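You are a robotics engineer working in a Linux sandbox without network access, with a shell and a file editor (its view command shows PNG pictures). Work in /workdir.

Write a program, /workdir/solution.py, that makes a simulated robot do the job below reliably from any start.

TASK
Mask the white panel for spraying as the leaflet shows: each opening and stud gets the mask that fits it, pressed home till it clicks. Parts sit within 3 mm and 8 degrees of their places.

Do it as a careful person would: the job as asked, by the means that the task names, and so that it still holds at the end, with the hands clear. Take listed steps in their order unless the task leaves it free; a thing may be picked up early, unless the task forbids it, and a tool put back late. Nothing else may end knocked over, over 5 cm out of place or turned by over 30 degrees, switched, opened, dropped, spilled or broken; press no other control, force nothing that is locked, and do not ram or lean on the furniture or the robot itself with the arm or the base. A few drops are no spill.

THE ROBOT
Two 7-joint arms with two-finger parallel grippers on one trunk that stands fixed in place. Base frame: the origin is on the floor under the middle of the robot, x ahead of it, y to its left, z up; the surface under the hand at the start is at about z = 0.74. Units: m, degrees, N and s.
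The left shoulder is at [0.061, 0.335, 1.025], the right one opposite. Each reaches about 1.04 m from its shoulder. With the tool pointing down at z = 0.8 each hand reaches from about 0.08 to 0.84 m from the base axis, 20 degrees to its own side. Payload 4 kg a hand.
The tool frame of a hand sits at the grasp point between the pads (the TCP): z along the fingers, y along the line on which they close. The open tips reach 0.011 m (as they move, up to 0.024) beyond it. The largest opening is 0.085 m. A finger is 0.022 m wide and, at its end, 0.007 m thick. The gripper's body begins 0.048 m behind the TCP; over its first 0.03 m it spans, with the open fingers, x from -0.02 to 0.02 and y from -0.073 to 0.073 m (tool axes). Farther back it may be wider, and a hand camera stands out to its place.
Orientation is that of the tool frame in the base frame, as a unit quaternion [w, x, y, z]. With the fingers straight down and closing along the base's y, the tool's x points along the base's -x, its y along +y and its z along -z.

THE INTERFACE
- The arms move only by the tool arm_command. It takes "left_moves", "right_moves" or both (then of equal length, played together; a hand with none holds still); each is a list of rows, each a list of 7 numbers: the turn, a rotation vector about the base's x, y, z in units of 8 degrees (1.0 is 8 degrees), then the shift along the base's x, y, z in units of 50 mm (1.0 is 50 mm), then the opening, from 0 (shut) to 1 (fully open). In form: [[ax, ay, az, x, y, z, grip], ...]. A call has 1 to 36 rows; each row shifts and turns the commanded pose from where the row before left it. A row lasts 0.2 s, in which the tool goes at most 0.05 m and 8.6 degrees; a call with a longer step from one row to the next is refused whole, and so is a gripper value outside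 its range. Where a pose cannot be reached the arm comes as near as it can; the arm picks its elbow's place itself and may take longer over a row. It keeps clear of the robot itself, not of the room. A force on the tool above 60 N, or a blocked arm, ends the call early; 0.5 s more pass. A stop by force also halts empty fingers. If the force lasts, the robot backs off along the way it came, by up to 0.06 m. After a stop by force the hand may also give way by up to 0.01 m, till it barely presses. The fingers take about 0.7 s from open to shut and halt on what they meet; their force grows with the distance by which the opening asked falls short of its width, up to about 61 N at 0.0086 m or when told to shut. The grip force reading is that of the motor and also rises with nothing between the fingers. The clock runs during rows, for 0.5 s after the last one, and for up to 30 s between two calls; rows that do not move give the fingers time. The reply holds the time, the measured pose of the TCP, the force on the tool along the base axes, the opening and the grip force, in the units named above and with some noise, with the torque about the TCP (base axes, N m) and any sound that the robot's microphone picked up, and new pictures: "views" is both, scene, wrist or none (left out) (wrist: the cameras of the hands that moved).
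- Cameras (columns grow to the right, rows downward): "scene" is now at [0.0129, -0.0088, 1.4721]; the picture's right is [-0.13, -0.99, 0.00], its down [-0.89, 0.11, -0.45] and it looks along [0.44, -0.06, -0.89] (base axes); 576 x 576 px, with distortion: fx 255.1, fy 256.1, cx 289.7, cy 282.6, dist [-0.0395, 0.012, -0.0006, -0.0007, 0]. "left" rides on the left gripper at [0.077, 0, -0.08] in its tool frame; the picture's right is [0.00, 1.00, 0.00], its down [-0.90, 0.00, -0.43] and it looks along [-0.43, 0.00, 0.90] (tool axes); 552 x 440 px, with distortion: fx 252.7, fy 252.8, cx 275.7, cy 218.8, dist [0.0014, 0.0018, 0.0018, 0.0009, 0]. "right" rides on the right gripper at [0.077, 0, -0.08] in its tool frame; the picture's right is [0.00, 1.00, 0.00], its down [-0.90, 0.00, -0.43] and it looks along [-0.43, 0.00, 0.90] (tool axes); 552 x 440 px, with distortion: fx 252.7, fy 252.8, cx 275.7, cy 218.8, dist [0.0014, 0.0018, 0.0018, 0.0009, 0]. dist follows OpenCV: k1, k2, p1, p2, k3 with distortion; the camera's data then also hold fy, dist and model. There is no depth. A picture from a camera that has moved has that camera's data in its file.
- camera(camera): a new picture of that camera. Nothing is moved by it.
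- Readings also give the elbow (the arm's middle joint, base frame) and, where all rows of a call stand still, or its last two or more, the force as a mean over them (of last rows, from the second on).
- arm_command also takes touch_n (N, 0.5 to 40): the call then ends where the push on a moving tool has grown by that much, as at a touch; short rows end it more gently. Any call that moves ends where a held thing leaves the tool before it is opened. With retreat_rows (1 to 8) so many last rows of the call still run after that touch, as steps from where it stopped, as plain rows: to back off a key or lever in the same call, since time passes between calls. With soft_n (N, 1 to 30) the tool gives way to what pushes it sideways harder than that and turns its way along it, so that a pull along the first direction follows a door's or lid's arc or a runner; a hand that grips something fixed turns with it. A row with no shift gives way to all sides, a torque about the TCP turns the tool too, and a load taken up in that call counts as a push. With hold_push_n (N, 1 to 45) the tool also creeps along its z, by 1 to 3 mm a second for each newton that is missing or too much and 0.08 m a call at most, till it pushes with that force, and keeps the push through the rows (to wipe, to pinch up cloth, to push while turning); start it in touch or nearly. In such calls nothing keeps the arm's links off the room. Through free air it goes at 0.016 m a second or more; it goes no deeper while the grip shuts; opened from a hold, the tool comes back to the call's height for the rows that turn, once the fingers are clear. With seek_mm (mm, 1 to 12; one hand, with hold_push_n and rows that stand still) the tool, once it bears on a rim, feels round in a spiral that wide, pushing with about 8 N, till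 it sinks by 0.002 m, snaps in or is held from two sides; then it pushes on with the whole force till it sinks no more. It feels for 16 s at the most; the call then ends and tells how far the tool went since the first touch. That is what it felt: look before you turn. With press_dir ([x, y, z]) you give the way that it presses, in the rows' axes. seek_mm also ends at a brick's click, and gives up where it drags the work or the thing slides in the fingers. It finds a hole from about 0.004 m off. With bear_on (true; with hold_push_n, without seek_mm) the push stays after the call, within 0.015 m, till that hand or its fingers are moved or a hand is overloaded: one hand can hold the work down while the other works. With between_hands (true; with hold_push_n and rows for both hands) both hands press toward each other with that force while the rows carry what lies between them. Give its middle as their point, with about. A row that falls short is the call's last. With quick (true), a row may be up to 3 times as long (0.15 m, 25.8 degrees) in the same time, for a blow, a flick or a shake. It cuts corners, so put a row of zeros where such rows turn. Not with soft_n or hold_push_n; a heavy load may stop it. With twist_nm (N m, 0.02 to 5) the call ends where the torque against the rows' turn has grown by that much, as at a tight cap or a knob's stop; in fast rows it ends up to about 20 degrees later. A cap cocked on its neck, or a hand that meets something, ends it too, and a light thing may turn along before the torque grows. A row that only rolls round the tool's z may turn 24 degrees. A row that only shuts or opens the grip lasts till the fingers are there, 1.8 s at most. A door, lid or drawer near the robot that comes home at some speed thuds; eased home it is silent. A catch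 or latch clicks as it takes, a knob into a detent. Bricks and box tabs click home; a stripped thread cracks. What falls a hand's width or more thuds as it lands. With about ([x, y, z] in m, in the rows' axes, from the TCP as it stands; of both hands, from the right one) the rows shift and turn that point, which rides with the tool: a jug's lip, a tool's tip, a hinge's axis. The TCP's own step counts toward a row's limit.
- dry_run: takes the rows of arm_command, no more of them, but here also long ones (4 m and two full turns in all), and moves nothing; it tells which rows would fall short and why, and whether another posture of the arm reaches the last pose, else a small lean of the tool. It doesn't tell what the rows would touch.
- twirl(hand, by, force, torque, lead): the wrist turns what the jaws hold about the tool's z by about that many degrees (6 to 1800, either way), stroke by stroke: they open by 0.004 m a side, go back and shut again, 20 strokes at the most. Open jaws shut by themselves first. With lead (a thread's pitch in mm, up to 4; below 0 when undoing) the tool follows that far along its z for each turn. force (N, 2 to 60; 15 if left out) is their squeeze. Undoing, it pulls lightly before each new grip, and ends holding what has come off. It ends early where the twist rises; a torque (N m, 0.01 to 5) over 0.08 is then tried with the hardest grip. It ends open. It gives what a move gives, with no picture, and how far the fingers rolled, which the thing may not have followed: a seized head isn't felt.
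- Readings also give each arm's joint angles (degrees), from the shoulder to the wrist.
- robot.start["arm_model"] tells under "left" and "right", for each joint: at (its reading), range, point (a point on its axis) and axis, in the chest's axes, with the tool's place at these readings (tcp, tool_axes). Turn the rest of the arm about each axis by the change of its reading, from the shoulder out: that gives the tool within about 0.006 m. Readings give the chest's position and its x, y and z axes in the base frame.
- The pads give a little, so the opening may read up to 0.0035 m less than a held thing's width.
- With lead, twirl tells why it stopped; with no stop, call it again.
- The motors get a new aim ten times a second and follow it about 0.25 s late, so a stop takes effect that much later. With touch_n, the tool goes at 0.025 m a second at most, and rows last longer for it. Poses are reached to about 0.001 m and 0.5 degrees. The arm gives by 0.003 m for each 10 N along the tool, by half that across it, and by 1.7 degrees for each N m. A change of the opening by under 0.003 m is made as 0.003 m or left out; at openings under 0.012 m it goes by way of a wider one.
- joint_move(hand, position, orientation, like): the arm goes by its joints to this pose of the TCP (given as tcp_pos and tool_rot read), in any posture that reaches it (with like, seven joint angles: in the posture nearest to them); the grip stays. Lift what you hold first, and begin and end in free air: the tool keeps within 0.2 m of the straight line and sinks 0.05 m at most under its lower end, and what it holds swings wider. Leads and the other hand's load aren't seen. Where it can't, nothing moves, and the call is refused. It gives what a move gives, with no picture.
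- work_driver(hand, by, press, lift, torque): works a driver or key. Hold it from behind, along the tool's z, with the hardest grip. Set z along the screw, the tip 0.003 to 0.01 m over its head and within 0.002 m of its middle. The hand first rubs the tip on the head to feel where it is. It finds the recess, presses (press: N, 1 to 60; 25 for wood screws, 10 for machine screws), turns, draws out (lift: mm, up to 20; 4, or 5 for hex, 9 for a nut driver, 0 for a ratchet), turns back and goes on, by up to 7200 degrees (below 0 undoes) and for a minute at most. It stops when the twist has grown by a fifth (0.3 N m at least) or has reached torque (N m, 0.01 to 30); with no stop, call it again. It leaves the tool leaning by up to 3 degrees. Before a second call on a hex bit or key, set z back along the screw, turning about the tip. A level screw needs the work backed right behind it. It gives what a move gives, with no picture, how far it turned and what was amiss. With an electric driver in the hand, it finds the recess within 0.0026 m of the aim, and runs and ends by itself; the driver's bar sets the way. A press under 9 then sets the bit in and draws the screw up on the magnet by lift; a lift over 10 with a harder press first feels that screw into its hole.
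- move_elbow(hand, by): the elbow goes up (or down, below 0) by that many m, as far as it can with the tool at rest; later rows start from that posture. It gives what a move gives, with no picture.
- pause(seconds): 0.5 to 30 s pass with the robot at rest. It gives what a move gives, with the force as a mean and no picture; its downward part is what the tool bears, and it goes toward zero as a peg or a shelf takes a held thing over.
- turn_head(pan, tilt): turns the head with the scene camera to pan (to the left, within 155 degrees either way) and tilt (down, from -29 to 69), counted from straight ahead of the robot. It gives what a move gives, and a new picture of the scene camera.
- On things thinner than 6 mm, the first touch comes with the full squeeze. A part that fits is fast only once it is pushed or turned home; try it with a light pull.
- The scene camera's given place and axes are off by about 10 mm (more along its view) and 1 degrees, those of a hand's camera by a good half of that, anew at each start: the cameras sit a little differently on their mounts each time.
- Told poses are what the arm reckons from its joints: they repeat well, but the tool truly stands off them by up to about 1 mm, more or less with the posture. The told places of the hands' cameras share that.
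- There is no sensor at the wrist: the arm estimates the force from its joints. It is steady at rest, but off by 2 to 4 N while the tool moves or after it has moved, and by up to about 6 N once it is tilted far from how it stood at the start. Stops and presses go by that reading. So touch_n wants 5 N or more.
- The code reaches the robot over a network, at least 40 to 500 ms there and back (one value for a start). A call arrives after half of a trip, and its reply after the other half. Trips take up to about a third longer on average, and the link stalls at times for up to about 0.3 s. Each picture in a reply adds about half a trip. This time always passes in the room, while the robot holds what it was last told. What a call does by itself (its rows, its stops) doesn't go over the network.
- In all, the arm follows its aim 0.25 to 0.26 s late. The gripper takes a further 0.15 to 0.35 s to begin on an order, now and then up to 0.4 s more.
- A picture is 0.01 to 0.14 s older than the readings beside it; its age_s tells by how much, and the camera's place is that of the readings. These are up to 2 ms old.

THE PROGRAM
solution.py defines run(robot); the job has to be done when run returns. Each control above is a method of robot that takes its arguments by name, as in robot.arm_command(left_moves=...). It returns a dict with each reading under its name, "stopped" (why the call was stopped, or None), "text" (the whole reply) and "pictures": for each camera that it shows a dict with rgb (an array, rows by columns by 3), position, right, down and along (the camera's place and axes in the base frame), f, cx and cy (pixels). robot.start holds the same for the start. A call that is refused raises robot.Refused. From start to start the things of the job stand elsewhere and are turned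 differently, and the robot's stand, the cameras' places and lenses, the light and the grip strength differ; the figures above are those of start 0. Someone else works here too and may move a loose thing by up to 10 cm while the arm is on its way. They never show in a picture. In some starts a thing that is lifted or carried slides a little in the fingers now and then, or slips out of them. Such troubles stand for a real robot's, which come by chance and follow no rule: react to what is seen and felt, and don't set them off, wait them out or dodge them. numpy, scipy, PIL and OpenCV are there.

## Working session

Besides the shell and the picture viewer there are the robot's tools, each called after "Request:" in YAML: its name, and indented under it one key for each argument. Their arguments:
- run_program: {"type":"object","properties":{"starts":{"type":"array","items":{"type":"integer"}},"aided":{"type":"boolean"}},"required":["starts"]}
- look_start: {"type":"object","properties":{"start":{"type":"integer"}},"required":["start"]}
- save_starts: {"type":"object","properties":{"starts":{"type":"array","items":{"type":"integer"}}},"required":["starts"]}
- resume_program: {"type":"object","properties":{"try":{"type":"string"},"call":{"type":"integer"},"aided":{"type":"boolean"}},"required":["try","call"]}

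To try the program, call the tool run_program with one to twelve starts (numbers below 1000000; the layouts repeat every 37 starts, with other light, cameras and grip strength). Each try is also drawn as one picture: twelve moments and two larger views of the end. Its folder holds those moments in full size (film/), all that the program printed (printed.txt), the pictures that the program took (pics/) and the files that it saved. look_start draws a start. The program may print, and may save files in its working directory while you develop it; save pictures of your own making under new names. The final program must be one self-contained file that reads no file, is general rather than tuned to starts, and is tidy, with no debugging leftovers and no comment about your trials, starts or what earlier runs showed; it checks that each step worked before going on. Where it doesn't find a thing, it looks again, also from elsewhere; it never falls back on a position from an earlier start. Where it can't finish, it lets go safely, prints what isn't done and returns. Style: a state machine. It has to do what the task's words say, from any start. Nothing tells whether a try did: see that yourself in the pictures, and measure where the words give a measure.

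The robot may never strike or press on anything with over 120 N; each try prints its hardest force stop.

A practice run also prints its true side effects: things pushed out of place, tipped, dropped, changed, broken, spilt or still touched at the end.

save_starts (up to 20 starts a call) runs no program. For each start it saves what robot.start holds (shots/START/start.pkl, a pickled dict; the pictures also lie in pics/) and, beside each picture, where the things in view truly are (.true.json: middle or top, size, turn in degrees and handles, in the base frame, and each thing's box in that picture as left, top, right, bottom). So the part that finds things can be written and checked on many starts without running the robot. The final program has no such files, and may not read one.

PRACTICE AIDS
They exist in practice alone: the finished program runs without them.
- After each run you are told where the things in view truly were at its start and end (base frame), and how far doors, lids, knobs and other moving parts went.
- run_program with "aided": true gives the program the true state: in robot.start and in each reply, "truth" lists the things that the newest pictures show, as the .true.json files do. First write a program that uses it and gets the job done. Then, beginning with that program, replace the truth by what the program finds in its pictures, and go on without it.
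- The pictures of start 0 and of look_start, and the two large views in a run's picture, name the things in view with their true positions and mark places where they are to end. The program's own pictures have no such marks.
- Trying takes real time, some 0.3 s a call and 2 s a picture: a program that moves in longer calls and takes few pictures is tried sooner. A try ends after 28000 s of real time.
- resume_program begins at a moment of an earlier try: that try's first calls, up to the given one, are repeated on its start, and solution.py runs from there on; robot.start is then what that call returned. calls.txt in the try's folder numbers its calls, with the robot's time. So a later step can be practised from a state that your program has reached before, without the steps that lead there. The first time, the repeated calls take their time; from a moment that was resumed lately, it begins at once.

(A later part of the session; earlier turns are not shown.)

Request:
run_program:
  starts: [490,491,492,493,494,495,496,497,498,499,500,501]
  aided: false

```text
start 490: the program ran to its end; ended at 1015 s after 549 calls; force stops 0; side effects: none; picture: runs/064_start490/film.png
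truly, at the start (base frame, m): window mask middle [0.481, 0.283, 0.755], turned -176.0 degrees; slot mask middle [0.481, 0.017, 0.748], turned -115.0 degrees; slot mask middle [0.394, 0.252, 0.748], turned -101.0 degrees; large masking plug middle [0.389, -0.201, 0.757], turned 111.0 degrees; medium masking plug middle [0.449, -0.146, 0.749], turned -129.0 degrees; medium masking plug middle [0.51, -0.389, 0.749], turned 86.0 degrees; masking cap middle [0.533, -0.252, 0.76], turned 172.0 degrees; masking cap middle [0.426, -0.274, 0.746], turned 57.0 degrees; masking cap middle [0.648, -0.361, 0.746], turned -88.0 degrees; small masking plug middle [0.433, 0.138, 0.747], turned 65.0 degrees; small masking plug middle [0.696, 0.207, 0.747], turned -136.0 degrees; small masking plug middle [0.418, -0.087, 0.747], turned -138.0 degrees; small masking plug middle [0.562, 0.304, 0.747], turned -111.0 degrees; leaflet middle [0.776, -0.067, 0.873], turned -90.0 degrees; retaining ring middle [0.49, -0.46, 0.748], turned 90.0 degrees; sample cover middle [0.485, 0.41, 0.755], turned 0.0 degrees
truly, at the end (base frame, m): window mask middle [0.611, -0.02, 0.79], turned -90.0 degrees; slot mask middle [0.575, -0.132, 0.79], turned -91.0 degrees; slot mask middle [0.575, 0.032, 0.79], turned -90.0 degrees; large masking plug middle [0.611, -0.094, 0.79], turned 94.0 degrees; medium masking plug middle [0.539, 0.002, 0.79], turned -180.0 degrees; medium masking plug middle [0.545, -0.038, 0.79], turned -156.0 degrees; masking cap middle [0.529, -0.074, 0.794], turned -172.0 degrees; masking cap middle [0.529, -0.108, 0.794], turned 32.0 degrees; masking cap middle [0.567, -0.088, 0.794], turned -129.0 degrees; small masking plug middle [0.527, -0.144, 0.79], turned 107.0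 degrees; small masking plug middle [0.527, 0.044, 0.79], turned 158.0 degrees; small masking plug middle [0.623, 0.044, 0.79], turned -163.0 degrees; small masking plug middle [0.623, -0.144, 0.79], turned 174.0 degrees; sample cover middle [0.485, 0.41, 0.755], turned 0.0 degrees; retaining ring middle [0.49, -0.46, 0.748], turned 90.0 degrees; brown mailer right inner wall middle [0.365, 0.493, 0.741], turned to 0.0 degrees (shut 90.0, open 0.0)
truly, parts that move: brown mailer right inner wall turns from 90 (shut) to 0 (open) degrees: 0 at the start, 0 to 0 on the way, 0 at the end; brown mailer right wall top turns from 90 (shut) to 0 (open) degrees: 0 at the start, 0 to 0 on the way, 0 at the end; brown mailer right front ear turns from 90 (shut) to 0 (open) degrees: -0 at the start, -0 to -0 on the way, -0 at the end; brown mailer right outer wall turns from 90 (shut) to 0 (open) degrees: -0 at the start, -0 to -0 on the way, -0 at the end; brown mailer right lid wing turns from 90 (shut) to 0 (open) degrees: 0 at the start, 0 to 0 on the way, 0 at the end
hand over: stopped in row 21 (right hand): the held thing left the tool; the commanded pose is now the measured one

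start 491: the program ran to its end; ended at 938 s after 498 calls; force stops 0; side effects: none; picture: runs/064_start491/film.png
truly, at the start (base frame, m): window mask middle [0.594, 0.22, 0.755], turned -91.0 degrees; slot mask middle [0.418, 0.106, 0.748], turned 16.0 degrees; slot mask middle [0.478, -0.092, 0.748], turned 127.0 degrees; large masking plug middle [0.398, -0.249, 0.757], turned 82.0 degrees; medium masking plug middle [0.422, 0.005, 0.749], turned 160.0 degrees; medium masking plug middle [0.409, -0.431, 0.749], turned -140.0 degrees; masking cap middle [0.675, -0.302, 0.749], turned 38.0 degrees; masking cap middle [0.428, -0.327, 0.746], turned 16.0 degrees; masking cap middle [0.502, -0.279, 0.76], turned 28.0 degrees; small masking plug middle [0.477, -0.002, 0.747], turned -2.0 degrees; small masking plug middle [0.453, -0.195, 0.747], turned -37.0 degrees; small masking plug middle [0.417, -0.127, 0.747], turned -66.0 degrees; small masking plug middle [0.483, -0.052, 0.747], turned 59.0 degrees; sample cover middle [0.485, 0.36, 0.755], turned 0.0 degrees; retaining ring middle [0.49, -0.51, 0.748], turned 90.0 degrees; leaflet middle [0.784, -0.1, 0.873], turned -90.0 degrees
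truly, at the end (base frame, m): window mask middle [0.611, -0.07, 0.79], turned -90.0 degrees; slot mask middle [0.575, -0.182, 0.79], turned -90.0 degrees; slot mask middle [0.575, -0.018, 0.79], turned 90.0 degrees; large masking plug middle [0.611, -0.144, 0.79], turned 168.0 degrees; medium masking plug middle [0.545, -0.088, 0.79], turned -137.0 degrees; medium masking plug middle [0.539, -0.048, 0.79], turned 138.0 degrees; masking cap middle [0.529, -0.158, 0.794], turned -52.0 degrees; masking cap middle [0.529, -0.124, 0.794], turned 51.0 degrees; masking cap middle [0.567, -0.138, 0.794], turned 12.0 degrees; small masking plug middle [0.527, -0.006, 0.79], turned -148.0 degrees; small masking plug middle [0.623, -0.006, 0.79], turned -153.0 degrees; small masking plug middle [0.527, -0.194, 0.79], turned 175.0 degrees; small masking plug middle [0.623, -0.194, 0.79], turned 128.0 degrees; sample cover middle [0.485, 0.36, 0.755], turned 0.0 degrees; brown mailer right inner wall middle [0.365, 0.443, 0.741], turned to 0.0 degrees (shut 90.0, open 0.0); brown mailer right wall top middle [0.365, 0.475, 0.741], turned to 0.0 degrees (shut 90.0, open 0.0)
truly, parts that move: brown mailer right inner wall turns from 90 (shut) to 0 (open) degrees: 0 at the start, 0 to 0 on the way, 0 at the end; brown mailer right wall top turns from 90 (shut) to 0 (open) degrees: 0 at the start, 0 to 0 on the way, 0 at the end
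hand over: stopped in row 7 (right hand): the held thing left the tool; the commanded pose is now the measured one

start 492: the program ran to its end; ended at 1026 s after 566 calls; force stops 0; side effects: none; picture: runs/064_start492/film.png
truly, at the start (base frame, m): window mask middle [0.732, 0.328, 0.755], turned 116.0 degrees; slot mask middle [0.529, 0.015, 0.748], turned 59.0 degrees; slot mask middle [0.536, 0.332, 0.748], turned 115.0 degrees; large masking plug middle [0.67, -0.225, 0.761], turned -90.0 degrees; medium masking plug middle [0.53, -0.112, 0.749], turned -127.0 degrees; medium masking plug middle [0.458, -0.048, 0.749], turned 155.0 degrees; masking cap middle [0.577, -0.323, 0.746], turned 123.0 degrees; masking cap middle [0.507, -0.307, 0.746], turned -11.0 degrees; masking cap middle [0.481, 0.032, 0.746], turned -65.0 degrees; small masking plug middle [0.449, 0.274, 0.747], turned 50.0 degrees; small masking plug middle [0.458, 0.105, 0.747], turned 18.0 degrees; small masking plug middle [0.52, 0.151, 0.747], turned 109.0 degrees; small masking plug middle [0.527, -0.038, 0.747], turned -139.0 degrees; retaining ring middle [0.54, -0.41, 0.748], turned 90.0 degrees; clogged nozzle middle [0.65, -0.437, 0.762], turned 90.0 degrees; air cap middle [0.54, -0.49, 0.758], turned -90.0 degrees
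truly, at the end (base frame, m): window mask middle [0.661, 0.03, 0.79], turned -90.0 degrees; slot mask middle [0.625, 0.082, 0.79], turned 90.0 degrees; slot mask middle [0.625, -0.082, 0.79], turned -90.0 degrees; large masking plug middle [0.661, -0.044, 0.79], turned -74.0 degrees; medium masking plug middle [0.589, 0.052, 0.79], turned 170.0 degrees; medium masking plug middle [0.595, 0.012, 0.79], turned -138.0 degrees; masking cap middle [0.617, -0.038, 0.794], turned -170.0 degrees; masking cap middle [0.579, -0.058, 0.794], turned -152.0 degrees; masking cap middle [0.579, -0.024, 0.794], turned -37.0 degrees; small masking plug middle [0.577, -0.094, 0.79], turned -136.0 degrees; small masking plug middle [0.577, 0.094, 0.79], turned 142.0 degrees; small masking plug middle [0.673, -0.094, 0.79], turned 151.0 degrees; small masking plug middle [0.673, 0.094, 0.79], turned -137.0 degrees; sample cover middle [0.535, 0.46, 0.755], turned 0.0 degrees; retaining ring middle [0.54, -0.41, 0.748], turned 90.0 degrees; brown mailer right inner wall middle [0.415, 0.543, 0.741], turned to 0.0 degrees (shut 90.0, open 0.0)
truly, parts that move: brown mailer right inner wall turns from 90 (shut) to 0 (open) degrees: 0 at the start, 0 to 0 on the way, 0 at the end; brown mailer right wall top turns from 90 (shut) to 0 (open) degrees: 0 at the start, 0 to 0 on the way, 0 at the end
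pick: the slot mask slipped as it was lifted
hand over: stopped in row 12 (right hand): the held thing left the tool; the commanded pose is now the measured one
pick: the fingers missed the small plug

start 493: the program ran to its end; ended at 1048 s after 524 calls; force stops 0; side effects: none; picture: runs/064_start493/film.png
truly, at the start (base frame, m): window mask middle [0.515, 0.125, 0.755], turned 94.0 degrees; slot mask middle [0.476, 0.437, 0.748], turned -96.0 degrees; slot mask middle [0.442, 0.308, 0.748], turned 21.0 degrees; large masking plug middle [0.565, -0.235, 0.757], turned 155.0 degrees; medium masking plug middle [0.441, 0.127, 0.749], turned -15.0 degrees; medium masking plug middle [0.765, -0.195, 0.749], turned -76.0 degrees; masking cap middle [0.536, 0.018, 0.746], turned -172.0 degrees; masking cap middle [0.448, 0.022, 0.746], turned 170.0 degrees; masking cap middle [0.503, -0.044, 0.746], turned -45.0 degrees; small masking plug middle [0.467, 0.177, 0.747], turned -88.0 degrees; small masking plug middle [0.659, 0.424, 0.747], turned 180.0 degrees; small masking plug middle [0.489, 0.056, 0.747], turned -58.0 degrees; retaining ring middle [0.54, -0.31, 0.748], turned 90.0 degrees; air cap middle [0.54, -0.39, 0.758], turned -90.0 degrees; clogged nozzle middle [0.65, -0.337, 0.762], turned 90.0 degrees; new nozzle middle [0.65, -0.383, 0.762], turned 90.0 degrees
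truly, at the end (base frame, m): window mask middle [0.661, 0.13, 0.79], turned 90.0 degrees; slot mask middle [0.625, 0.018, 0.79], turned -90.0 degrees; slot mask middle [0.625, 0.182, 0.79], turned -90.0 degrees; large masking plug middle [0.661, 0.056, 0.79], turned 45.0 degrees; medium masking plug middle [0.595, 0.112, 0.79], turned 165.0 degrees; medium masking plug middle [0.589, 0.152, 0.79], turned -170.0 degrees; masking cap middle [0.579, 0.042, 0.794], turned -173.0 degrees; masking cap middle [0.617, 0.062, 0.794], turned -141.0 degrees; masking cap middle [0.579, 0.076, 0.794], turned -147.0 degrees; small masking plug middle [0.673, 0.006, 0.79], turned 163.0 degrees; small masking plug middle [0.577, 0.006, 0.79], turned 151.0 degrees; small masking plug middle [0.673, 0.194, 0.79], turned -146.0 degrees; small masking plug middle [0.577, 0.194, 0.79], turned -162.0 degrees; air cap middle [0.54, -0.39, 0.758], turned -90.0 degrees; retaining ring middle [0.54, -0.31, 0.748], turned 90.0 degrees; sample cover middle [0.535, 0.56, 0.755], turned 0.0 degrees
truly, parts that move: brown mailer right inner wall turns from 90 (shut) to 0 (open) degrees: 0 at the start, 0 to 0 on the way, 0 at the end; brown mailer right wall top turns from 90 (shut) to 0 (open) degrees: 0 at the start, 0 to 0 on the way, 0 at the end
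pick: the fingers missed the large plug

start 494: the program ran to its end; ended at 1126 s after 532 calls; force stops 0; side effects: none; picture: runs/064_start494/film.png
truly, at the start (base frame, m): window mask middle [0.412, 0.062, 0.755], turned 92.0 degrees; slot mask middle [0.663, 0.275, 0.748], turned 49.0 degrees; slot mask middle [0.51, 0.29, 0.748], turned 161.0 degrees; large masking plug middle [0.417, -0.148, 0.757], turned 131.0 degrees; medium masking plug middle [0.482, -0.046, 0.749], turned 143.0 degrees; medium masking plug middle [0.737, -0.24, 0.749], turned -3.0 degrees; masking cap middle [0.476, -0.13, 0.746], turned 75.0 degrees; masking cap middle [0.706, -0.324, 0.746], turned -17.0 degrees; masking cap middle [0.509, -0.356, 0.746], turned -118.0 degrees; small masking plug middle [0.477, 0.032, 0.747], turned -152.0 degrees; small masking plug middle [0.397, -0.079, 0.747], turned -99.0 degrees; small masking plug middle [0.412, 0.141, 0.747], turned 151.0 degrees; small masking plug middle [0.478, 0.106, 0.747], turned -15.0 degrees; retaining ring middle [0.49, -0.46, 0.748], turned 90.0 degrees; clogged nozzle middle [0.6, -0.487, 0.762], turned 90.0 degrees; air cap middle [0.49, -0.54, 0.758], turned -90.0 degrees
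truly, at the end (base frame, m): window mask middle [0.611, -0.02, 0.79], turned 90.0 degrees; slot mask middle [0.575, 0.032, 0.79], turned -91.0 degrees; slot mask middle [0.575, -0.132, 0.79], turned -91.0 degrees; large masking plug middle [0.611, -0.094, 0.79], turned 169.0 degrees; medium masking plug middle [0.539, 0.002, 0.79], turned -163.0 degrees; medium masking plug middle [0.545, -0.038, 0.79], turned -139.0 degrees; masking cap middle [0.529, -0.074, 0.794], turned 33.0 degrees; masking cap middle [0.567, -0.088, 0.794], turned 43.0 degrees; masking cap middle [0.529, -0.108, 0.794], turned 8.0 degrees; small masking plug middle [0.527, 0.044, 0.79], turned -165.0 degrees; small masking plug middle [0.623, 0.044, 0.79], turned -153.0 degrees; small masking plug middle [0.623, -0.144, 0.79], turned 162.0 degrees; small masking plug middle [0.527, -0.144, 0.79], turned -137.0 degrees; sample cover middle [0.485, 0.41, 0.755], turned 0.0 degrees; retaining ring middle [0.49, -0.46, 0.748], turned 90.0 degrees; brown mailer right inner wall middle [0.365, 0.493, 0.741], turned to 0.0 degrees (shut 90.0, open 0.0)
truly, parts that move: brown mailer right inner wall turns from 90 (shut) to 0 (open) degrees: 0 at the start, 0 to 0 on the way, 0 at the end; brown mailer right wall top turns from 90 (shut) to 0 (open) degrees: 0 at the start, 0 to 0 on the way, 0 at the end; brown mailer right outer wall turns from 90 (shut) to 0 (open) degrees: -0 at the start, -0 to -0 on the way, -0 at the end; brown mailer right back ear turns from 90 (shut) to 0 (open) degrees: 0 at the start, 0 to 0 on the way, 0 at the end
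seat: the cap doesn't show between the fingers
seat: the cap doesn't show between the fingers

start 495: the program ran to its end; ended at 1032 s after 485 calls; force stops 0; side effects: none; picture: runs/064_start495/film.png
truly, at the start (base frame, m): window mask middle [0.67, 0.125, 0.762], turned -90.0 degrees; slot mask middle [0.495, -0.002, 0.748], turned 116.0 degrees; slot mask middle [0.443, -0.007, 0.748], turned -94.0 degrees; large masking plug middle [0.724, -0.43, 0.757], turned -179.0 degrees; medium masking plug middle [0.706, -0.262, 0.749], turned 178.0 degrees; medium masking plug middle [0.45, -0.219, 0.749], turned -134.0 degrees; masking cap middle [0.62, -0.299, 0.755], turned -3.0 degrees; masking cap middle [0.502, -0.152, 0.746], turned 15.0 degrees; masking cap middle [0.474, -0.265, 0.746], turned -74.0 degrees; small masking plug middle [0.453, 0.153, 0.747], turned -37.0 degrees; small masking plug middle [0.528, -0.131, 0.747], turned -150.0 degrees; small masking plug middle [0.464, 0.231, 0.747], turned -64.0 degrees; small masking plug middle [0.514, -0.208, 0.747], turned 2.0 degrees; retaining ring middle [0.54, -0.51, 0.748], turned 90.0 degrees; clogged nozzle middle [0.65, -0.537, 0.762], turned 90.0 degrees; air cap middle [0.54, -0.59, 0.758], turned -90.0 degrees
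truly, at the end (base frame, m): window mask middle [0.661, -0.07, 0.79], turned -90.0 degrees; slot mask middle [0.625, -0.018, 0.79], turned -90.0 degrees; slot mask middle [0.625, -0.182, 0.79], turned -90.0 degrees; large masking plug middle [0.661, -0.144, 0.79], turned -148.0 degrees; medium masking plug middle [0.595, -0.088, 0.79], turned -137.0 degrees; medium masking plug middle [0.589, -0.048, 0.79], turned 119.0 degrees; masking cap middle [0.617, -0.138, 0.794], turned -124.0 degrees; masking cap middle [0.579, -0.158, 0.794], turned 12.0 degrees; masking cap middle [0.579, -0.124, 0.794], turned -169.0 degrees; small masking plug middle [0.577, -0.194, 0.79], turned -23.0 degrees; small masking plug middle [0.673, -0.006, 0.79], turned -95.0 degrees; small masking plug middle [0.673, -0.194, 0.79], turned -17.0 degrees; small masking plug middle [0.577, -0.006, 0.79], turned -149.0 degrees; brown mailer right inner wall middle [0.415, 0.443, 0.741], turned to 0.0 degrees (shut 90.0, open 0.0); brown mailer right wall top middle [0.415, 0.475, 0.741], turned to 0.0 degrees (shut 90.0, open 0.0); brown mailer right outer wall middle [0.415, 0.508, 0.741], turned to -0.0 degrees (shut 90.0, open 0.0)
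truly, parts that move: brown mailer right inner wall turns from 90 (shut) to 0 (open) degrees: 0 at the start, 0 to 0 on the way, 0 at the end; brown mailer right wall top turns from 90 (shut) to 0 (open) degrees: 0 at the start, 0 to 0 on the way, 0 at the end; brown mailer right outer wall turns from 90 (shut) to 0 (open) degrees: -0 at the start, -0 to -0 on the way, -0 at the end
set down: stopped in row 10 (right hand): the held thing left the tool; the commanded pose is now the measured one

start 496: the program ran to its end; ended at 1131 s after 568 calls; force stops 0; side effects: none; picture: runs/064_start496/film.png
truly, at the start (base frame, m): window mask middle [0.818, 0.174, 0.755], turned 68.0 degrees; slot mask middle [0.536, 0.015, 0.748], turned 98.0 degrees; slot mask middle [0.619, 0.196, 0.751], turned -165.0 degrees; large masking plug middle [0.724, -0.427, 0.757], turned -35.0 degrees; medium masking plug middle [0.77, -0.042, 0.749], turned -25.0 degrees; medium masking plug middle [0.614, -0.255, 0.749], turned -4.0 degrees; masking cap middle [0.552, -0.169, 0.746], turned -88.0 degrees; masking cap middle [0.485, -0.294, 0.746], turned -70.0 degrees; masking cap middle [0.489, -0.24, 0.746], turned -175.0 degrees; small masking plug middle [0.505, 0.118, 0.747], turned -88.0 degrees; small masking plug middle [0.587, -0.099, 0.747], turned 97.0 degrees; small masking plug middle [0.485, -0.11, 0.747], turned 62.0 degrees; small masking plug middle [0.515, 0.23, 0.747], turned -91.0 degrees; sample cover middle [0.585, 0.36, 0.755], turned 0.0 degrees; retaining ring middle [0.59, -0.51, 0.748], turned 90.0 degrees; leaflet middle [0.884, -0.1, 0.873], turned -90.0 degrees
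truly, at the end (base frame, m): window mask middle [0.711, -0.07, 0.79], turned 90.0 degrees; slot mask middle [0.675, -0.182, 0.79], turned -90.0 degrees; slot mask middle [0.675, -0.018, 0.79], turned 90.0 degrees; large masking plug middle [0.711, -0.144, 0.79], turned 12.0 degrees; medium masking plug middle [0.639, -0.048, 0.79], turned -148.0 degrees; medium masking plug middle [0.645, -0.088, 0.79], turned 163.0 degrees; masking cap middle [0.667, -0.138, 0.794], turned -5.0 degrees; masking cap middle [0.629, -0.124, 0.794], turned 174.0 degrees; masking cap middle [0.629, -0.158, 0.794], turned 22.0 degrees; small masking plug middle [0.723, -0.194, 0.79], turned 145.0 degrees; small masking plug middle [0.723, -0.006, 0.79], turned -178.0 degrees; small masking plug middle [0.627, -0.006, 0.79], turned 42.0 degrees; small masking plug middle [0.627, -0.194, 0.79], turned 163.0 degrees; brown mailer right inner wall middle [0.465, 0.443, 0.741], turned to 0.0 degrees (shut 90.0, open 0.0); brown mailer right wall top middle [0.465, 0.475, 0.741], turned to 0.0 degrees (shut 90.0, open 0.0); brown mailer right front ear middle [0.378, 0.514, 0.741], turned to -0.0 degrees (shut 90.0, open 0.0)
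truly, parts that move: brown mailer right inner wall turns from 90 (shut) to 0 (open) degrees: 0 at the start, 0 to 0 on the way, 0 at the end; brown mailer right wall top turns from 90 (shut) to 0 (open) degrees: 0 at the start, 0 to 0 on the way, 0 at the end; brown mailer right back ear turns from 90 (shut) to 0 (open) degrees: 0 at the start, 0 to 0 on the way, 0 at the end; brown mailer right outer wall turns from 90 (shut) to 0 (open) degrees: -0 at the start, -0 to -0 on the way, -0 at the end; brown mailer right front ear turns from 90 (shut) to 0 (open) degrees: -0 at the start, -0 to -0 on the way, -0 at the end
pick: the fingers missed the medium plug
pick: the fingers missed the medium plug

start 497: the program ran to its end; ended at 992 s after 490 calls; force stops 0; side effects: none; picture: runs/064_start497/film.png
truly, at the start (base frame, m): window mask middle [0.556, 0.14, 0.755], turned 0.0 degrees; slot mask middle [0.555, 0.049, 0.748], turned -83.0 degrees; slot mask middle [0.644, 0.144, 0.748], turned 117.0 degrees; large masking plug middle [0.63, -0.117, 0.757], turned -125.0 degrees; medium masking plug middle [0.572, -0.328, 0.749], turned 171.0 degrees; medium masking plug middle [0.566, -0.123, 0.749], turned -19.0 degrees; masking cap middle [0.582, -0.025, 0.746], turned 134.0 degrees; masking cap middle [0.551, -0.176, 0.746], turned -119.0 degrees; masking cap middle [0.73, -0.2, 0.76], turned 10.0 degrees; small masking plug middle [0.614, 0.084, 0.747], turned 41.0 degrees; small masking plug middle [0.687, 0.159, 0.747], turned -14.0 degrees; small masking plug middle [0.845, 0.306, 0.747], turned 155.0 degrees; small masking plug middle [0.54, -0.01, 0.747], turned -127.0 degrees; retaining ring middle [0.64, -0.41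, 0.748], turned 90.0 degrees; sample cover middle [0.635, 0.46, 0.755], turned 0.0 degrees; brown mailer right inner wall middle [0.515, 0.543, 0.741], turned to 0.0 degrees (shut 90.0, open 0.0)
truly, at the end (base frame, m): window mask middle [0.761, 0.03, 0.79], turned 90.0 degrees; slot mask middle [0.725, 0.082, 0.79], turned -90.0 degrees; slot mask middle [0.725, -0.082, 0.79], turned 90.0 degrees; large masking plug middle [0.761, -0.044, 0.79], turned 116.0 degrees; medium masking plug middle [0.689, 0.052, 0.79], turned -152.0 degrees; medium masking plug middle [0.695, 0.012, 0.79], turned -165.0 degrees; masking cap middle [0.679, -0.058, 0.794], turned 156.0 degrees; masking cap middle [0.679, -0.024, 0.794], turned -169.0 degrees; masking cap middle [0.717, -0.038, 0.794], turned 19.0 degrees; small masking plug middle [0.677, -0.094, 0.79], turned 151.0 degrees; small masking plug middle [0.773, 0.094, 0.79], turned -163.0 degrees; small masking plug middle [0.773, -0.094, 0.79], turned -30.0 degrees; small masking plug middle [0.677, 0.094, 0.79], turned -149.0 degrees; brown mailer right inner wall middle [0.515, 0.543, 0.741], turned to 0.0 degrees (shut 90.0, open 0.0); brown mailer right wall top middle [0.515, 0.575, 0.741], turned to 0.0 degrees (shut 90.0, open 0.0); brown mailer right front ear middle [0.428, 0.614, 0.741], turned to -0.0 degrees (shut 90.0, open 0.0)
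truly, parts that move: brown mailer right inner wall turns from 90 (shut) to 0 (open) degrees: 0 at the start, 0 to 0 on the way, 0 at the end; brown mailer right wall top turns from 90 (shut) to 0 (open) degrees: 0 at the start, 0 to 0 on the way, 0 at the end; brown mailer right front ear turns from 90 (shut) to 0 (open) degrees: -0 at the start, -0 to -0 on the way, -0 at the end

start 498: the program ran to its end; ended at 1446 s after 859 calls; force stops 0; side effects: mk slot on the floor; picture: runs/064_start498/film.png
truly, at the start (base frame, m): window mask middle [0.501, 0.425, 0.755], turned -27.0 degrees; slot mask middle [0.392, 0.404, 0.748], turned -135.0 degrees; slot mask middle [0.609, 0.251, 0.748], turned 172.0 degrees; large masking plug middle [0.454, -0.05, 0.757], turned 85.0 degrees; medium masking plug middle [0.441, -0.223, 0.749], turned 74.0 degrees; medium masking plug middle [0.52, -0.047, 0.749], turned -136.0 degrees; masking cap middle [0.4, -0.081, 0.746], turned 44.0 degrees; masking cap middle [0.48, 0.005, 0.746], turned -94.0 degrees; masking cap middle [0.43, -0.1, 0.746], turned -116.0 degrees; small masking plug middle [0.398, 0.144, 0.747], turned -82.0 degrees; small masking plug middle [0.416, 0.336, 0.747], turned -71.0 degrees; small masking plug middle [0.449, 0.087, 0.747], turned 98.0 degrees; small masking plug middle [0.397, 0.273, 0.747], turned -95.0 degrees; sample cover middle [0.485, 0.56, 0.755], turned 0.0 degrees; retaining ring middle [0.49, -0.31, 0.748], turned 90.0 degrees
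truly, at the end (base frame, m): window mask middle [0.611, 0.13, 0.79], turned -90.0 degrees; slot mask middle [0.575, 0.018, 0.79], turned -91.0 degrees; large masking plug middle [0.454, -0.05, 0.757], turned 85.0 degrees; medium masking plug middle [0.441, -0.223, 0.749], turned 74.0 degrees; medium masking plug middle [0.52, -0.047, 0.749], turned -136.0 degrees; masking cap middle [0.4, -0.081, 0.746], turned 44.0 degrees; masking cap middle [0.48, 0.005, 0.746], turned -94.0 degrees; masking cap middle [0.43, -0.1, 0.746], turned -116.0 degrees; small masking plug middle [0.398, 0.144, 0.747], turned -82.0 degrees; small masking plug middle [0.416, 0.336, 0.747], turned -71.0 degrees; small masking plug middle [0.449, 0.087, 0.747], turned 98.0 degrees; small masking plug middle [0.397, 0.273, 0.747], turned -95.0 degrees; air cap middle [0.49, -0.39, 0.758], turned -90.0 degrees; retaining ring middle [0.49, -0.31, 0.748], turned 90.0 degrees; sample cover middle [0.485, 0.56, 0.755], turned 0.0 degrees; new nozzle middle [0.6, -0.383, 0.762], turned 90.0 degrees
truly, parts that move: brown mailer right inner wall turns from 90 (shut) to 0 (open) degrees: 0 at the start, 0 to 0 on the way, 0 at the end
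hand over: stopped in row 24 (left hand): the held thing left the tool; the commanded pose is now the measured one
choose: no slot mask in sight
choose: no slot mask in sight
choose: no slot mask in sight
choose: no slot mask in sight
choose: no slot mask in sight
choose: no slot mask in sight
choose: no slot mask in sight
choose: no slot mask in sight
choose: no slot mask in sight
choose: no slot mask in sight
choose: no slot mask in sight
choose: no slot mask in sight
choose: no slot mask in sight
choose: no slot mask in sight
choose: no slot mask in sight
choose: no slot mask in sight
choose: no slot mask in sight
choose: no slot mask in sight
choose: no slot mask in sight
choose: no slot mask in sight
not done: 1 x slot mask
not done: 1 x large plug
not done: 2 x medium plug
not done: 3 x cap
not done: 4 x small plug

start 499: the program ran to its end; ended at 942 s after 480 calls; force stops 0; side effects: none; picture: runs/064_start499/film.png
truly, at the start (base frame, m): window mask middle [0.472, 0.315, 0.755], turned 105.0 degrees; slot mask middle [0.449, 0.179, 0.748], turned 146.0 degrees; slot mask middle [0.454, -0.047, 0.748], turned -110.0 degrees; large masking plug middle [0.54, -0.334, 0.757], turned -109.0 degrees; medium masking plug middle [0.491, 0.124, 0.749], turned 127.0 degrees; medium masking plug middle [0.749, -0.342, 0.749], turned -116.0 degrees; masking cap middle [0.504, -0.277, 0.76], turned -10.0 degrees; masking cap middle [0.472, -0.165, 0.746], turned 112.0 degrees; masking cap middle [0.519, -0.087, 0.746], turned -175.0 degrees; small masking plug middle [0.633, 0.152, 0.747], turned -119.0 degrees; small masking plug middle [0.527, -0.054, 0.747], turned -160.0 degrees; small masking plug middle [0.552, 0.295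, 0.747], turned 9.0 degrees; small masking plug middle [0.488, -0.002, 0.747], turned 171.0 degrees; sample cover middle [0.535, 0.46, 0.755], turned 0.0 degrees; leaflet middle [0.834, 0.003, 0.873], turned -89.0 degrees; retaining ring middle [0.54, -0.41, 0.748], turned 90.0 degrees
truly, at the end (base frame, m): window mask middle [0.661, 0.03, 0.79], turned 90.0 degrees; slot mask middle [0.625, -0.082, 0.79], turned -90.0 degrees; slot mask middle [0.625, 0.082, 0.79], turned 90.0 degrees; large masking plug middle [0.661, -0.044, 0.79], turned 132.0 degrees; medium masking plug middle [0.589, 0.052, 0.79], turned 164.0 degrees; medium masking plug middle [0.595, 0.012, 0.79], turned -162.0 degrees; masking cap middle [0.617, -0.038, 0.794], turned -173.0 degrees; masking cap middle [0.579, -0.058, 0.794], turned 11.0 degrees; masking cap middle [0.579, -0.024, 0.794], turned -172.0 degrees; small masking plug middle [0.673, 0.094, 0.79], turned -174.0 degrees; small masking plug middle [0.577, 0.094, 0.79], turned 173.0 degrees; small masking plug middle [0.577, -0.094, 0.79], turned 163.0 degrees; small masking plug middle [0.673, -0.094, 0.79], turned 165.0 degrees; sample cover middle [0.535, 0.46, 0.755], turned 0.0 degrees; retaining ring middle [0.54, -0.41, 0.748], turned 90.0 degrees; brown mailer right inner wall middle [0.415, 0.543, 0.741], turned to 0.0 degrees (shut 90.0, open 0.0)
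truly, parts that move: brown mailer right inner wall turns from 90 (shut) to 0 (open) degrees: 0 at the start, 0 to 0 on the way, 0 at the end; brown mailer right wall top turns from 90 (shut) to 0 (open) degrees: 0 at the start, 0 to 0 on the way, 0 at the end

start 500: the program ran to its end; ended at 1554 s after 670 calls; force stops 0; side effects: none; picture: runs/064_start500/film.png
truly, at the start (base frame, m): window mask middle [0.62, 0.175, 0.762], turned -90.0 degrees; slot mask middle [0.416, 0.259, 0.748], turned 94.0 degrees; slot mask middle [0.663, 0.235, 0.748], turned 25.0 degrees; large masking plug middle [0.708, -0.292, 0.757], turned 3.0 degrees; medium masking plug middle [0.54, -0.342, 0.749], turned 4.0 degrees; medium masking plug middle [0.403, -0.029, 0.749], turned 78.0 degrees; masking cap middle [0.415, -0.332, 0.746], turned 111.0 degrees; masking cap middle [0.68, 0.038, 0.746], turned -172.0 degrees; masking cap middle [0.396, -0.123, 0.746], turned 18.0 degrees; small masking plug middle [0.52, 0.249, 0.747], turned 40.0 degrees; small masking plug middle [0.397, 0.202, 0.747], turned 102.0 degrees; small masking plug middle [0.459, 0.107, 0.747], turned -33.0 degrees; small masking plug middle [0.399, 0.078, 0.747], turned -33.0 degrees; retaining ring middle [0.49, -0.46, 0.748], turned 90.0 degrees; leaflet middle [0.784, -0.05, 0.873], turned -90.0 degrees; clogged nozzle middle [0.6, -0.487, 0.762], turned 90.0 degrees
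truly, at the end (base frame, m): window mask middle [0.611, -0.02, 0.79], turned 90.0 degrees; slot mask middle [0.575, -0.132, 0.79], turned -91.0 degrees; slot mask middle [0.575, 0.032, 0.79], turned 90.0 degrees; large masking plug middle [0.611, -0.094, 0.79], turned -104.0 degrees; medium masking plug middle [0.539, 0.002, 0.79], turned -164.0 degrees; medium masking plug middle [0.545, -0.038, 0.79], turned 30.0 degrees; masking cap middle [0.529, -0.074, 0.794], turned -136.0 degrees; masking cap middle [0.529, -0.108, 0.794], turned 99.0 degrees; masking cap middle [0.567, -0.088, 0.794], turned 52.0 degrees; small masking plug middle [0.527, -0.144, 0.79], turned -75.0 degrees; small masking plug middle [0.527, 0.044, 0.79], turned 154.0 degrees; small masking plug middle [0.623, 0.044, 0.79], turned -137.0 degrees; small masking plug middle [0.623, -0.144, 0.79], turned -32.0 degrees; sample cover middle [0.485, 0.41, 0.755], turned 0.0 degrees; retaining ring middle [0.49, -0.46, 0.748], turned 90.0 degrees; brown mailer right inner wall middle [0.365, 0.493, 0.741], turned to 0.0 degrees (shut 90.0, open 0.0)
truly, parts that move: brown mailer right inner wall turns from 90 (shut) to 0 (open) degrees: 0 at the start, 0 to 0 on the way, 0 at the end; brown mailer right wall top turns from 90 (shut) to 0 (open) degrees: 0 at the start, 0 to 0 on the way, 0 at the end
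seat: stopped in row 27 (right hand): the held thing left the tool; the commanded pose is now the measured one
pick: the fingers met something on their way in
pick: the fingers met something on their way in

start 501: the program ran to its end; ended at 905 s after 483 calls; force stops 0; side effects: none; picture: runs/064_start501/film.png
truly, at the start (base frame, m): window mask middle [0.56, 0.29, 0.755], turned 81.0 degrees; slot mask middle [0.439, 0.037, 0.748], turned 151.0 degrees; slot mask middle [0.445, 0.108, 0.748], turned -112.0 degrees; large masking plug middle [0.472, -0.168, 0.757], turned 61.0 degrees; medium masking plug middle [0.736, -0.377, 0.749], turned 89.0 degrees; medium masking plug middle [0.456, -0.272, 0.749], turned -65.0 degrees; masking cap middle [0.537, -0.284, 0.76], turned 111.0 degrees; masking cap middle [0.444, -0.072, 0.746], turned -103.0 degrees; masking cap middle [0.562, -0.393, 0.746], turned 131.0 degrees; small masking plug middle [0.578, 0.11, 0.747], turned -173.0 degrees; small masking plug middle [0.537, 0.029, 0.747], turned -125.0 degrees; small masking plug middle [0.511, -0.034, 0.747], turned -54.0 degrees; small masking plug middle [0.656, 0.283, 0.747], turned -174.0 degrees; sample cover middle [0.535, 0.41, 0.755], turned 0.0 degrees; brown mailer right inner wall middle [0.415, 0.493, 0.741], turned to 0.0 degrees (shut 90.0, open 0.0); retaining ring middle [0.54, -0.46, 0.748], turned 90.0 degrees
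truly, at the end (base frame, m): window mask middle [0.661, -0.02, 0.79], turned 90.0 degrees; slot mask middle [0.625, 0.032, 0.79], turned 91.0 degrees; slot mask middle [0.625, -0.132, 0.79], turned -90.0 degrees; large masking plug middle [0.661, -0.094, 0.79], turned 133.0 degrees; medium masking plug middle [0.595, -0.038, 0.79], turned -154.0 degrees; medium masking plug middle [0.589, 0.002, 0.79], turned 44.0 degrees; masking cap middle [0.617, -0.088, 0.794], turned 121.0 degrees; masking cap middle [0.579, -0.108, 0.794], turned 18.0 degrees; masking cap middle [0.579, -0.074, 0.794], turned -134.0 degrees; small masking plug middle [0.577, -0.144, 0.79], turned 163.0 degrees; small masking plug middle [0.673, 0.044, 0.79], turned 43.0 degrees; small masking plug middle [0.577, 0.044, 0.79], turned -37.0 degrees; small masking plug middle [0.673, -0.144, 0.79], turned 153.0 degrees; brown mailer right inner wall middle [0.415, 0.493, 0.741], turned to 0.0 degrees (shut 90.0, open 0.0); sample cover middle [0.535, 0.41, 0.755], turned 0.0 degrees; brown mailer right wall top middle [0.415, 0.525, 0.741], turned to 0.0 degrees (shut 90.0, open 0.0)
truly, parts that move: brown mailer right inner wall turns from 90 (shut) to 0 (open) degrees: 0 at the start, 0 to 0 on the way, 0 at the end; brown mailer right wall top turns from 90 (shut) to 0 (open) degrees: 0 at the start, 0 to 0 on the way, 0 at the end; brown mailer right outer wall turns from 90 (shut) to 0 (open) degrees: -0 at the start, -0 to -0 on the way, -0 at the end
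```

View /workdir/runs/064_start498/film.png

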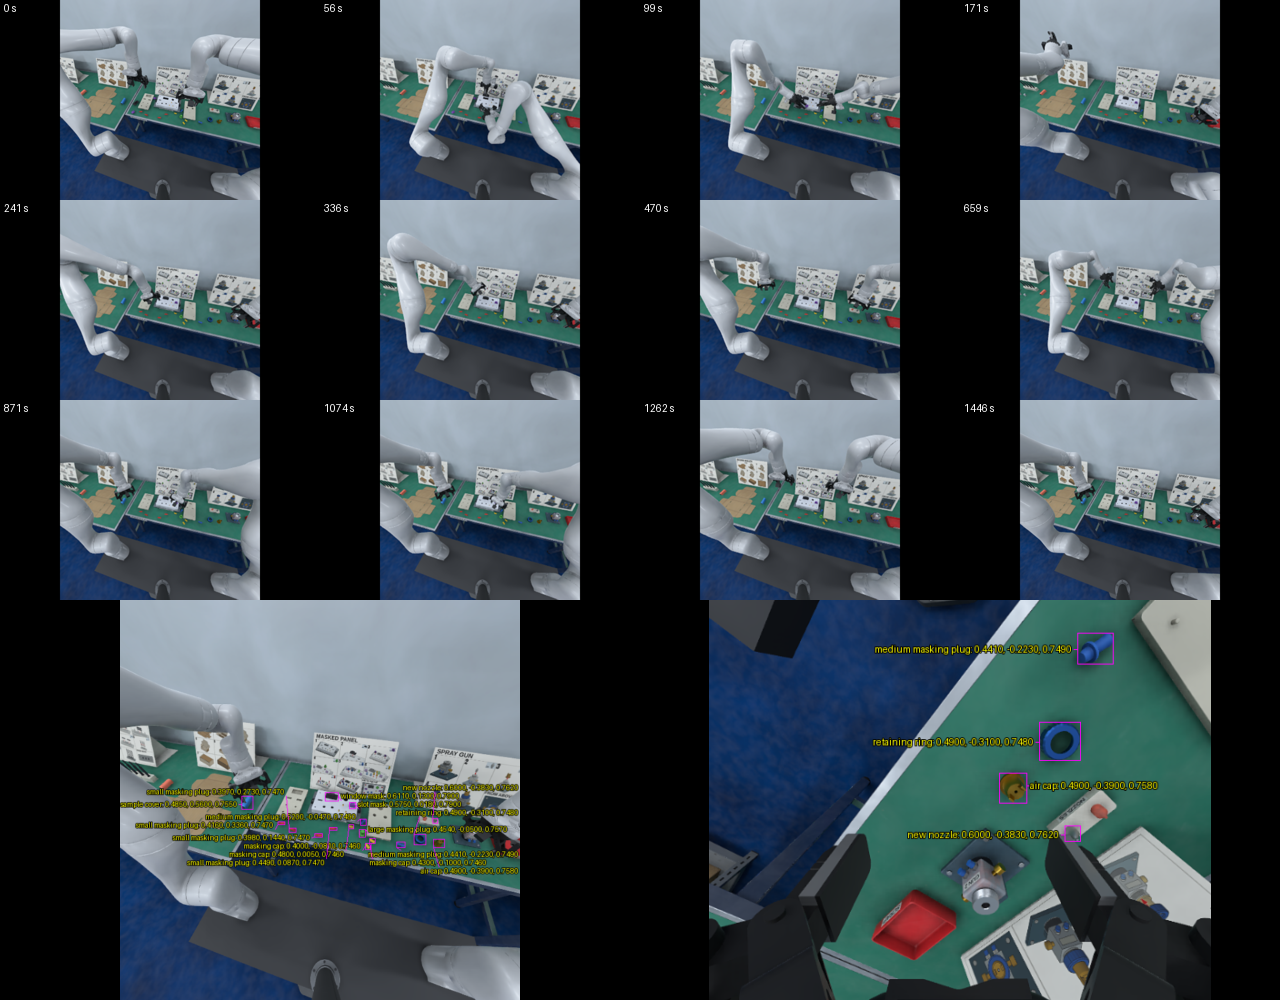

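```bash
cd /workdir && ls runs/064_start498 runs/064_start498/pics | head -120; cat dev/showcalls.py; cut -c1-200 runs/064_start498/calls.txt | sed -n 1,140p
```

```text
runs/064_start498:
calls.txt
film
film.png
pics
printed.txt
solution.py

runs/064_start498/pics:
000_left.json
000_left.png
000_right.json
000_right.png
000_scene.json
000_scene.png
002_left.json
002_left.png
003_right.json
003_right.png
005_left.json
005_left.png
006_right.json
006_right.png
010_left.json
010_left.png
011_right.json
011_right.png
014_left.json
014_left.png
015_right.json
015_right.png
017_left.json
017_left.png
018_right.json
018_right.png
021_left.json
021_left.png
023_right.json
023_right.png
026_left.json
026_left.png
034_left.json
034_left.png
035_right.json
035_right.png
050_right.json
050_right.png
053_left.json
053_left.png
064_left.json
064_left.png
065_right.json
065_right.png
078_right.json
078_right.png
079_left.json
079_left.png
093_left.json
093_left.png
096_left.json
096_left.png
116_left.json
116_left.png
117_right.json
117_right.png
119_left.json
119_left.png
120_right.json
120_right.png
123_left.json
123_left.png
124_right.json
124_right.png
127_left.json
127_left.png
128_right.json
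128_right.png
130_left.json
130_left.png
131_right.json
131_right.png
133_left.json
133_left.png
135_right.json
135_right.png
138_left.json
138_left.png
139_right.json
139_right.png
142_left.json
142_left.png
143_right.json
143_right.png
145_left.json
145_left.png
146_right.json
146_right.png
148_left.json
148_left.png
150_right.json
150_right.png
153_left.json
153_left.png
155_right.json
155_right.png
160_left.json
160_left.png
161_right.json
161_right.png
163_left.json
163_left.png
164_right.json
164_right.png
166_left.json
166_left.png
167_right.json
167_right.png
169_left.json
169_left.png
170_right.json
import pickle, sys, numpy as np
np.set_printoptions(precision=1, suppress=True, linewidth=200)
J = pickle.load(open('/workdir/runs/%s/joints.pkl' % sys.argv[1], 'rb'))
h = sys.argv[2]
for c, st, r in J:
    if int(sys.argv[3]) <= c <= int(sys.argv[4]):
        print(c, st, np.array(r[h + '_tcp_pos']) * 1000, 'F', np.array(r[h + '_contact_force']), 'open %.1f' % (r[h + '_opening'] * 1000), 'sq', r[h + '_grasp_force'])
1 2.0 s arm_command
2 2.1 s camera
3 2.2 s camera
4 4.3 s arm_command
5 4.4 s camera
6 4.6 s camera
7 7.1 s move_elbow
8 9.1 s arm_command
9 9.2 s camera
10 9.3 s camera
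11 12.4 s arm_command
12 12.4 s camera
13 12.6 s camera
14 15.5 s arm_command
15 15.6 s camera
16 15.7 s camera
17 19.8 s arm_command
18 19.9 s camera
19 23.1 s arm_command
20 23.2 s camera
21 38.4 s arm_command
22 38.5 s camera
23 40.0 s arm_command
24 42.4 s arm_command
25 44.0 s arm_command
26 45.8 s arm_command
27 56.1 s arm_command
28 56.1 s camera
29 56.3 s camera
30 58.0 s arm_command
31 59.2 s arm_command
32 60.4 s arm_command
33 61.6 s arm_command
34 62.8 s arm_command
35 63.9 s arm_command
36 66.3 s arm_command
37 68.7 s arm_command
38 71.1 s arm_command
39 72.9 s arm_command
40 74.5 s arm_command
41 74.6 s camera
42 81.8 s arm_command
43 81.9 s camera
44 83.4 s arm_command
45 84.6 s arm_command
46 85.8 s arm_command
47 88.2 s arm_command
48 89.8 s arm_command
49 91.6 s arm_command
50 99.4 s arm_command
51 101.2 s arm_command
52 101.3 s camera
53 101.5 s camera
54 103.0 s arm_command
55 104.2 s arm_command
56 105.4 s arm_command
57 107.8 s arm_command
58 109.3 s arm_command
59 110.7 s arm_command
60 112.5 s arm_command
61 124.9 s arm_command
62 127.9 s arm_command
63 128.0 s camera
64 128.1 s camera
65 129.7 s arm_command
66 130.9 s arm_command
67 132.1 s arm_command
68 133.3 s arm_command
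69 134.5 s arm_command
70 135.7 s arm_command
71 138.1 s arm_command
72 140.4 s arm_command
73 142.8 s arm_command
74 144.6 s arm_command
75 146.3 s arm_command
76 146.4 s camera
77 151.7 s arm_command
78 151.8 s camera
79 153.3 s arm_command
80 154.5 s arm_command
81 155.7 s arm_command
82 158.1 s arm_command
83 159.7 s arm_command
84 161.4 s arm_command
85 163.5 s arm_command
86 166.1 s arm_command
87 171.1 s arm_command
88 176.1 s arm_command
89 180.3 s joint_move
90 185.6 s arm_command
91 186.6 s arm_command
92 187.8 s arm_command
93 194.7 s arm_command
94 194.7 s camera
95 194.9 s camera
96 197.1 s arm_command
97 197.2 s camera
98 197.3 s camera
99 199.7 s move_elbow
100 201.7 s arm_command
101 201.8 s camera
102 201.9 s camera
103 205.0 s arm_command
104 205.1 s camera
105 205.2 s camera
106 208.1 s arm_command
107 208.2 s camera
108 208.3 s camera
109 212.4 s arm_command
110 212.5 s camera
111 215.8 s arm_command
112 215.8 s camera
113 225.6 s arm_command
114 225.7 s camera
115 225.9 s camera
116 228.1 s arm_command
117 228.2 s camera
118 228.3 s camera
119 230.6 s arm_command
120 230.7 s camera
121 230.8 s camera
122 233.7 s arm_command
123 233.8 s camera
124 237.2 s arm_command
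125 237.3 s camera
126 240.8 s arm_command
127 240.9 s camera
128 243.9 s arm_command
129 244.0 s camera
130 254.9 s arm_command
131 256.1 s arm_command
132 258.5 s arm_command
133 258.6 s camera
134 258.8 s camera
135 260.4 s arm_command
136 260.5 s camera
137 260.6 s camera
138 262.7 s arm_command
139 262.8 s camera
140 262.9 s camera
```

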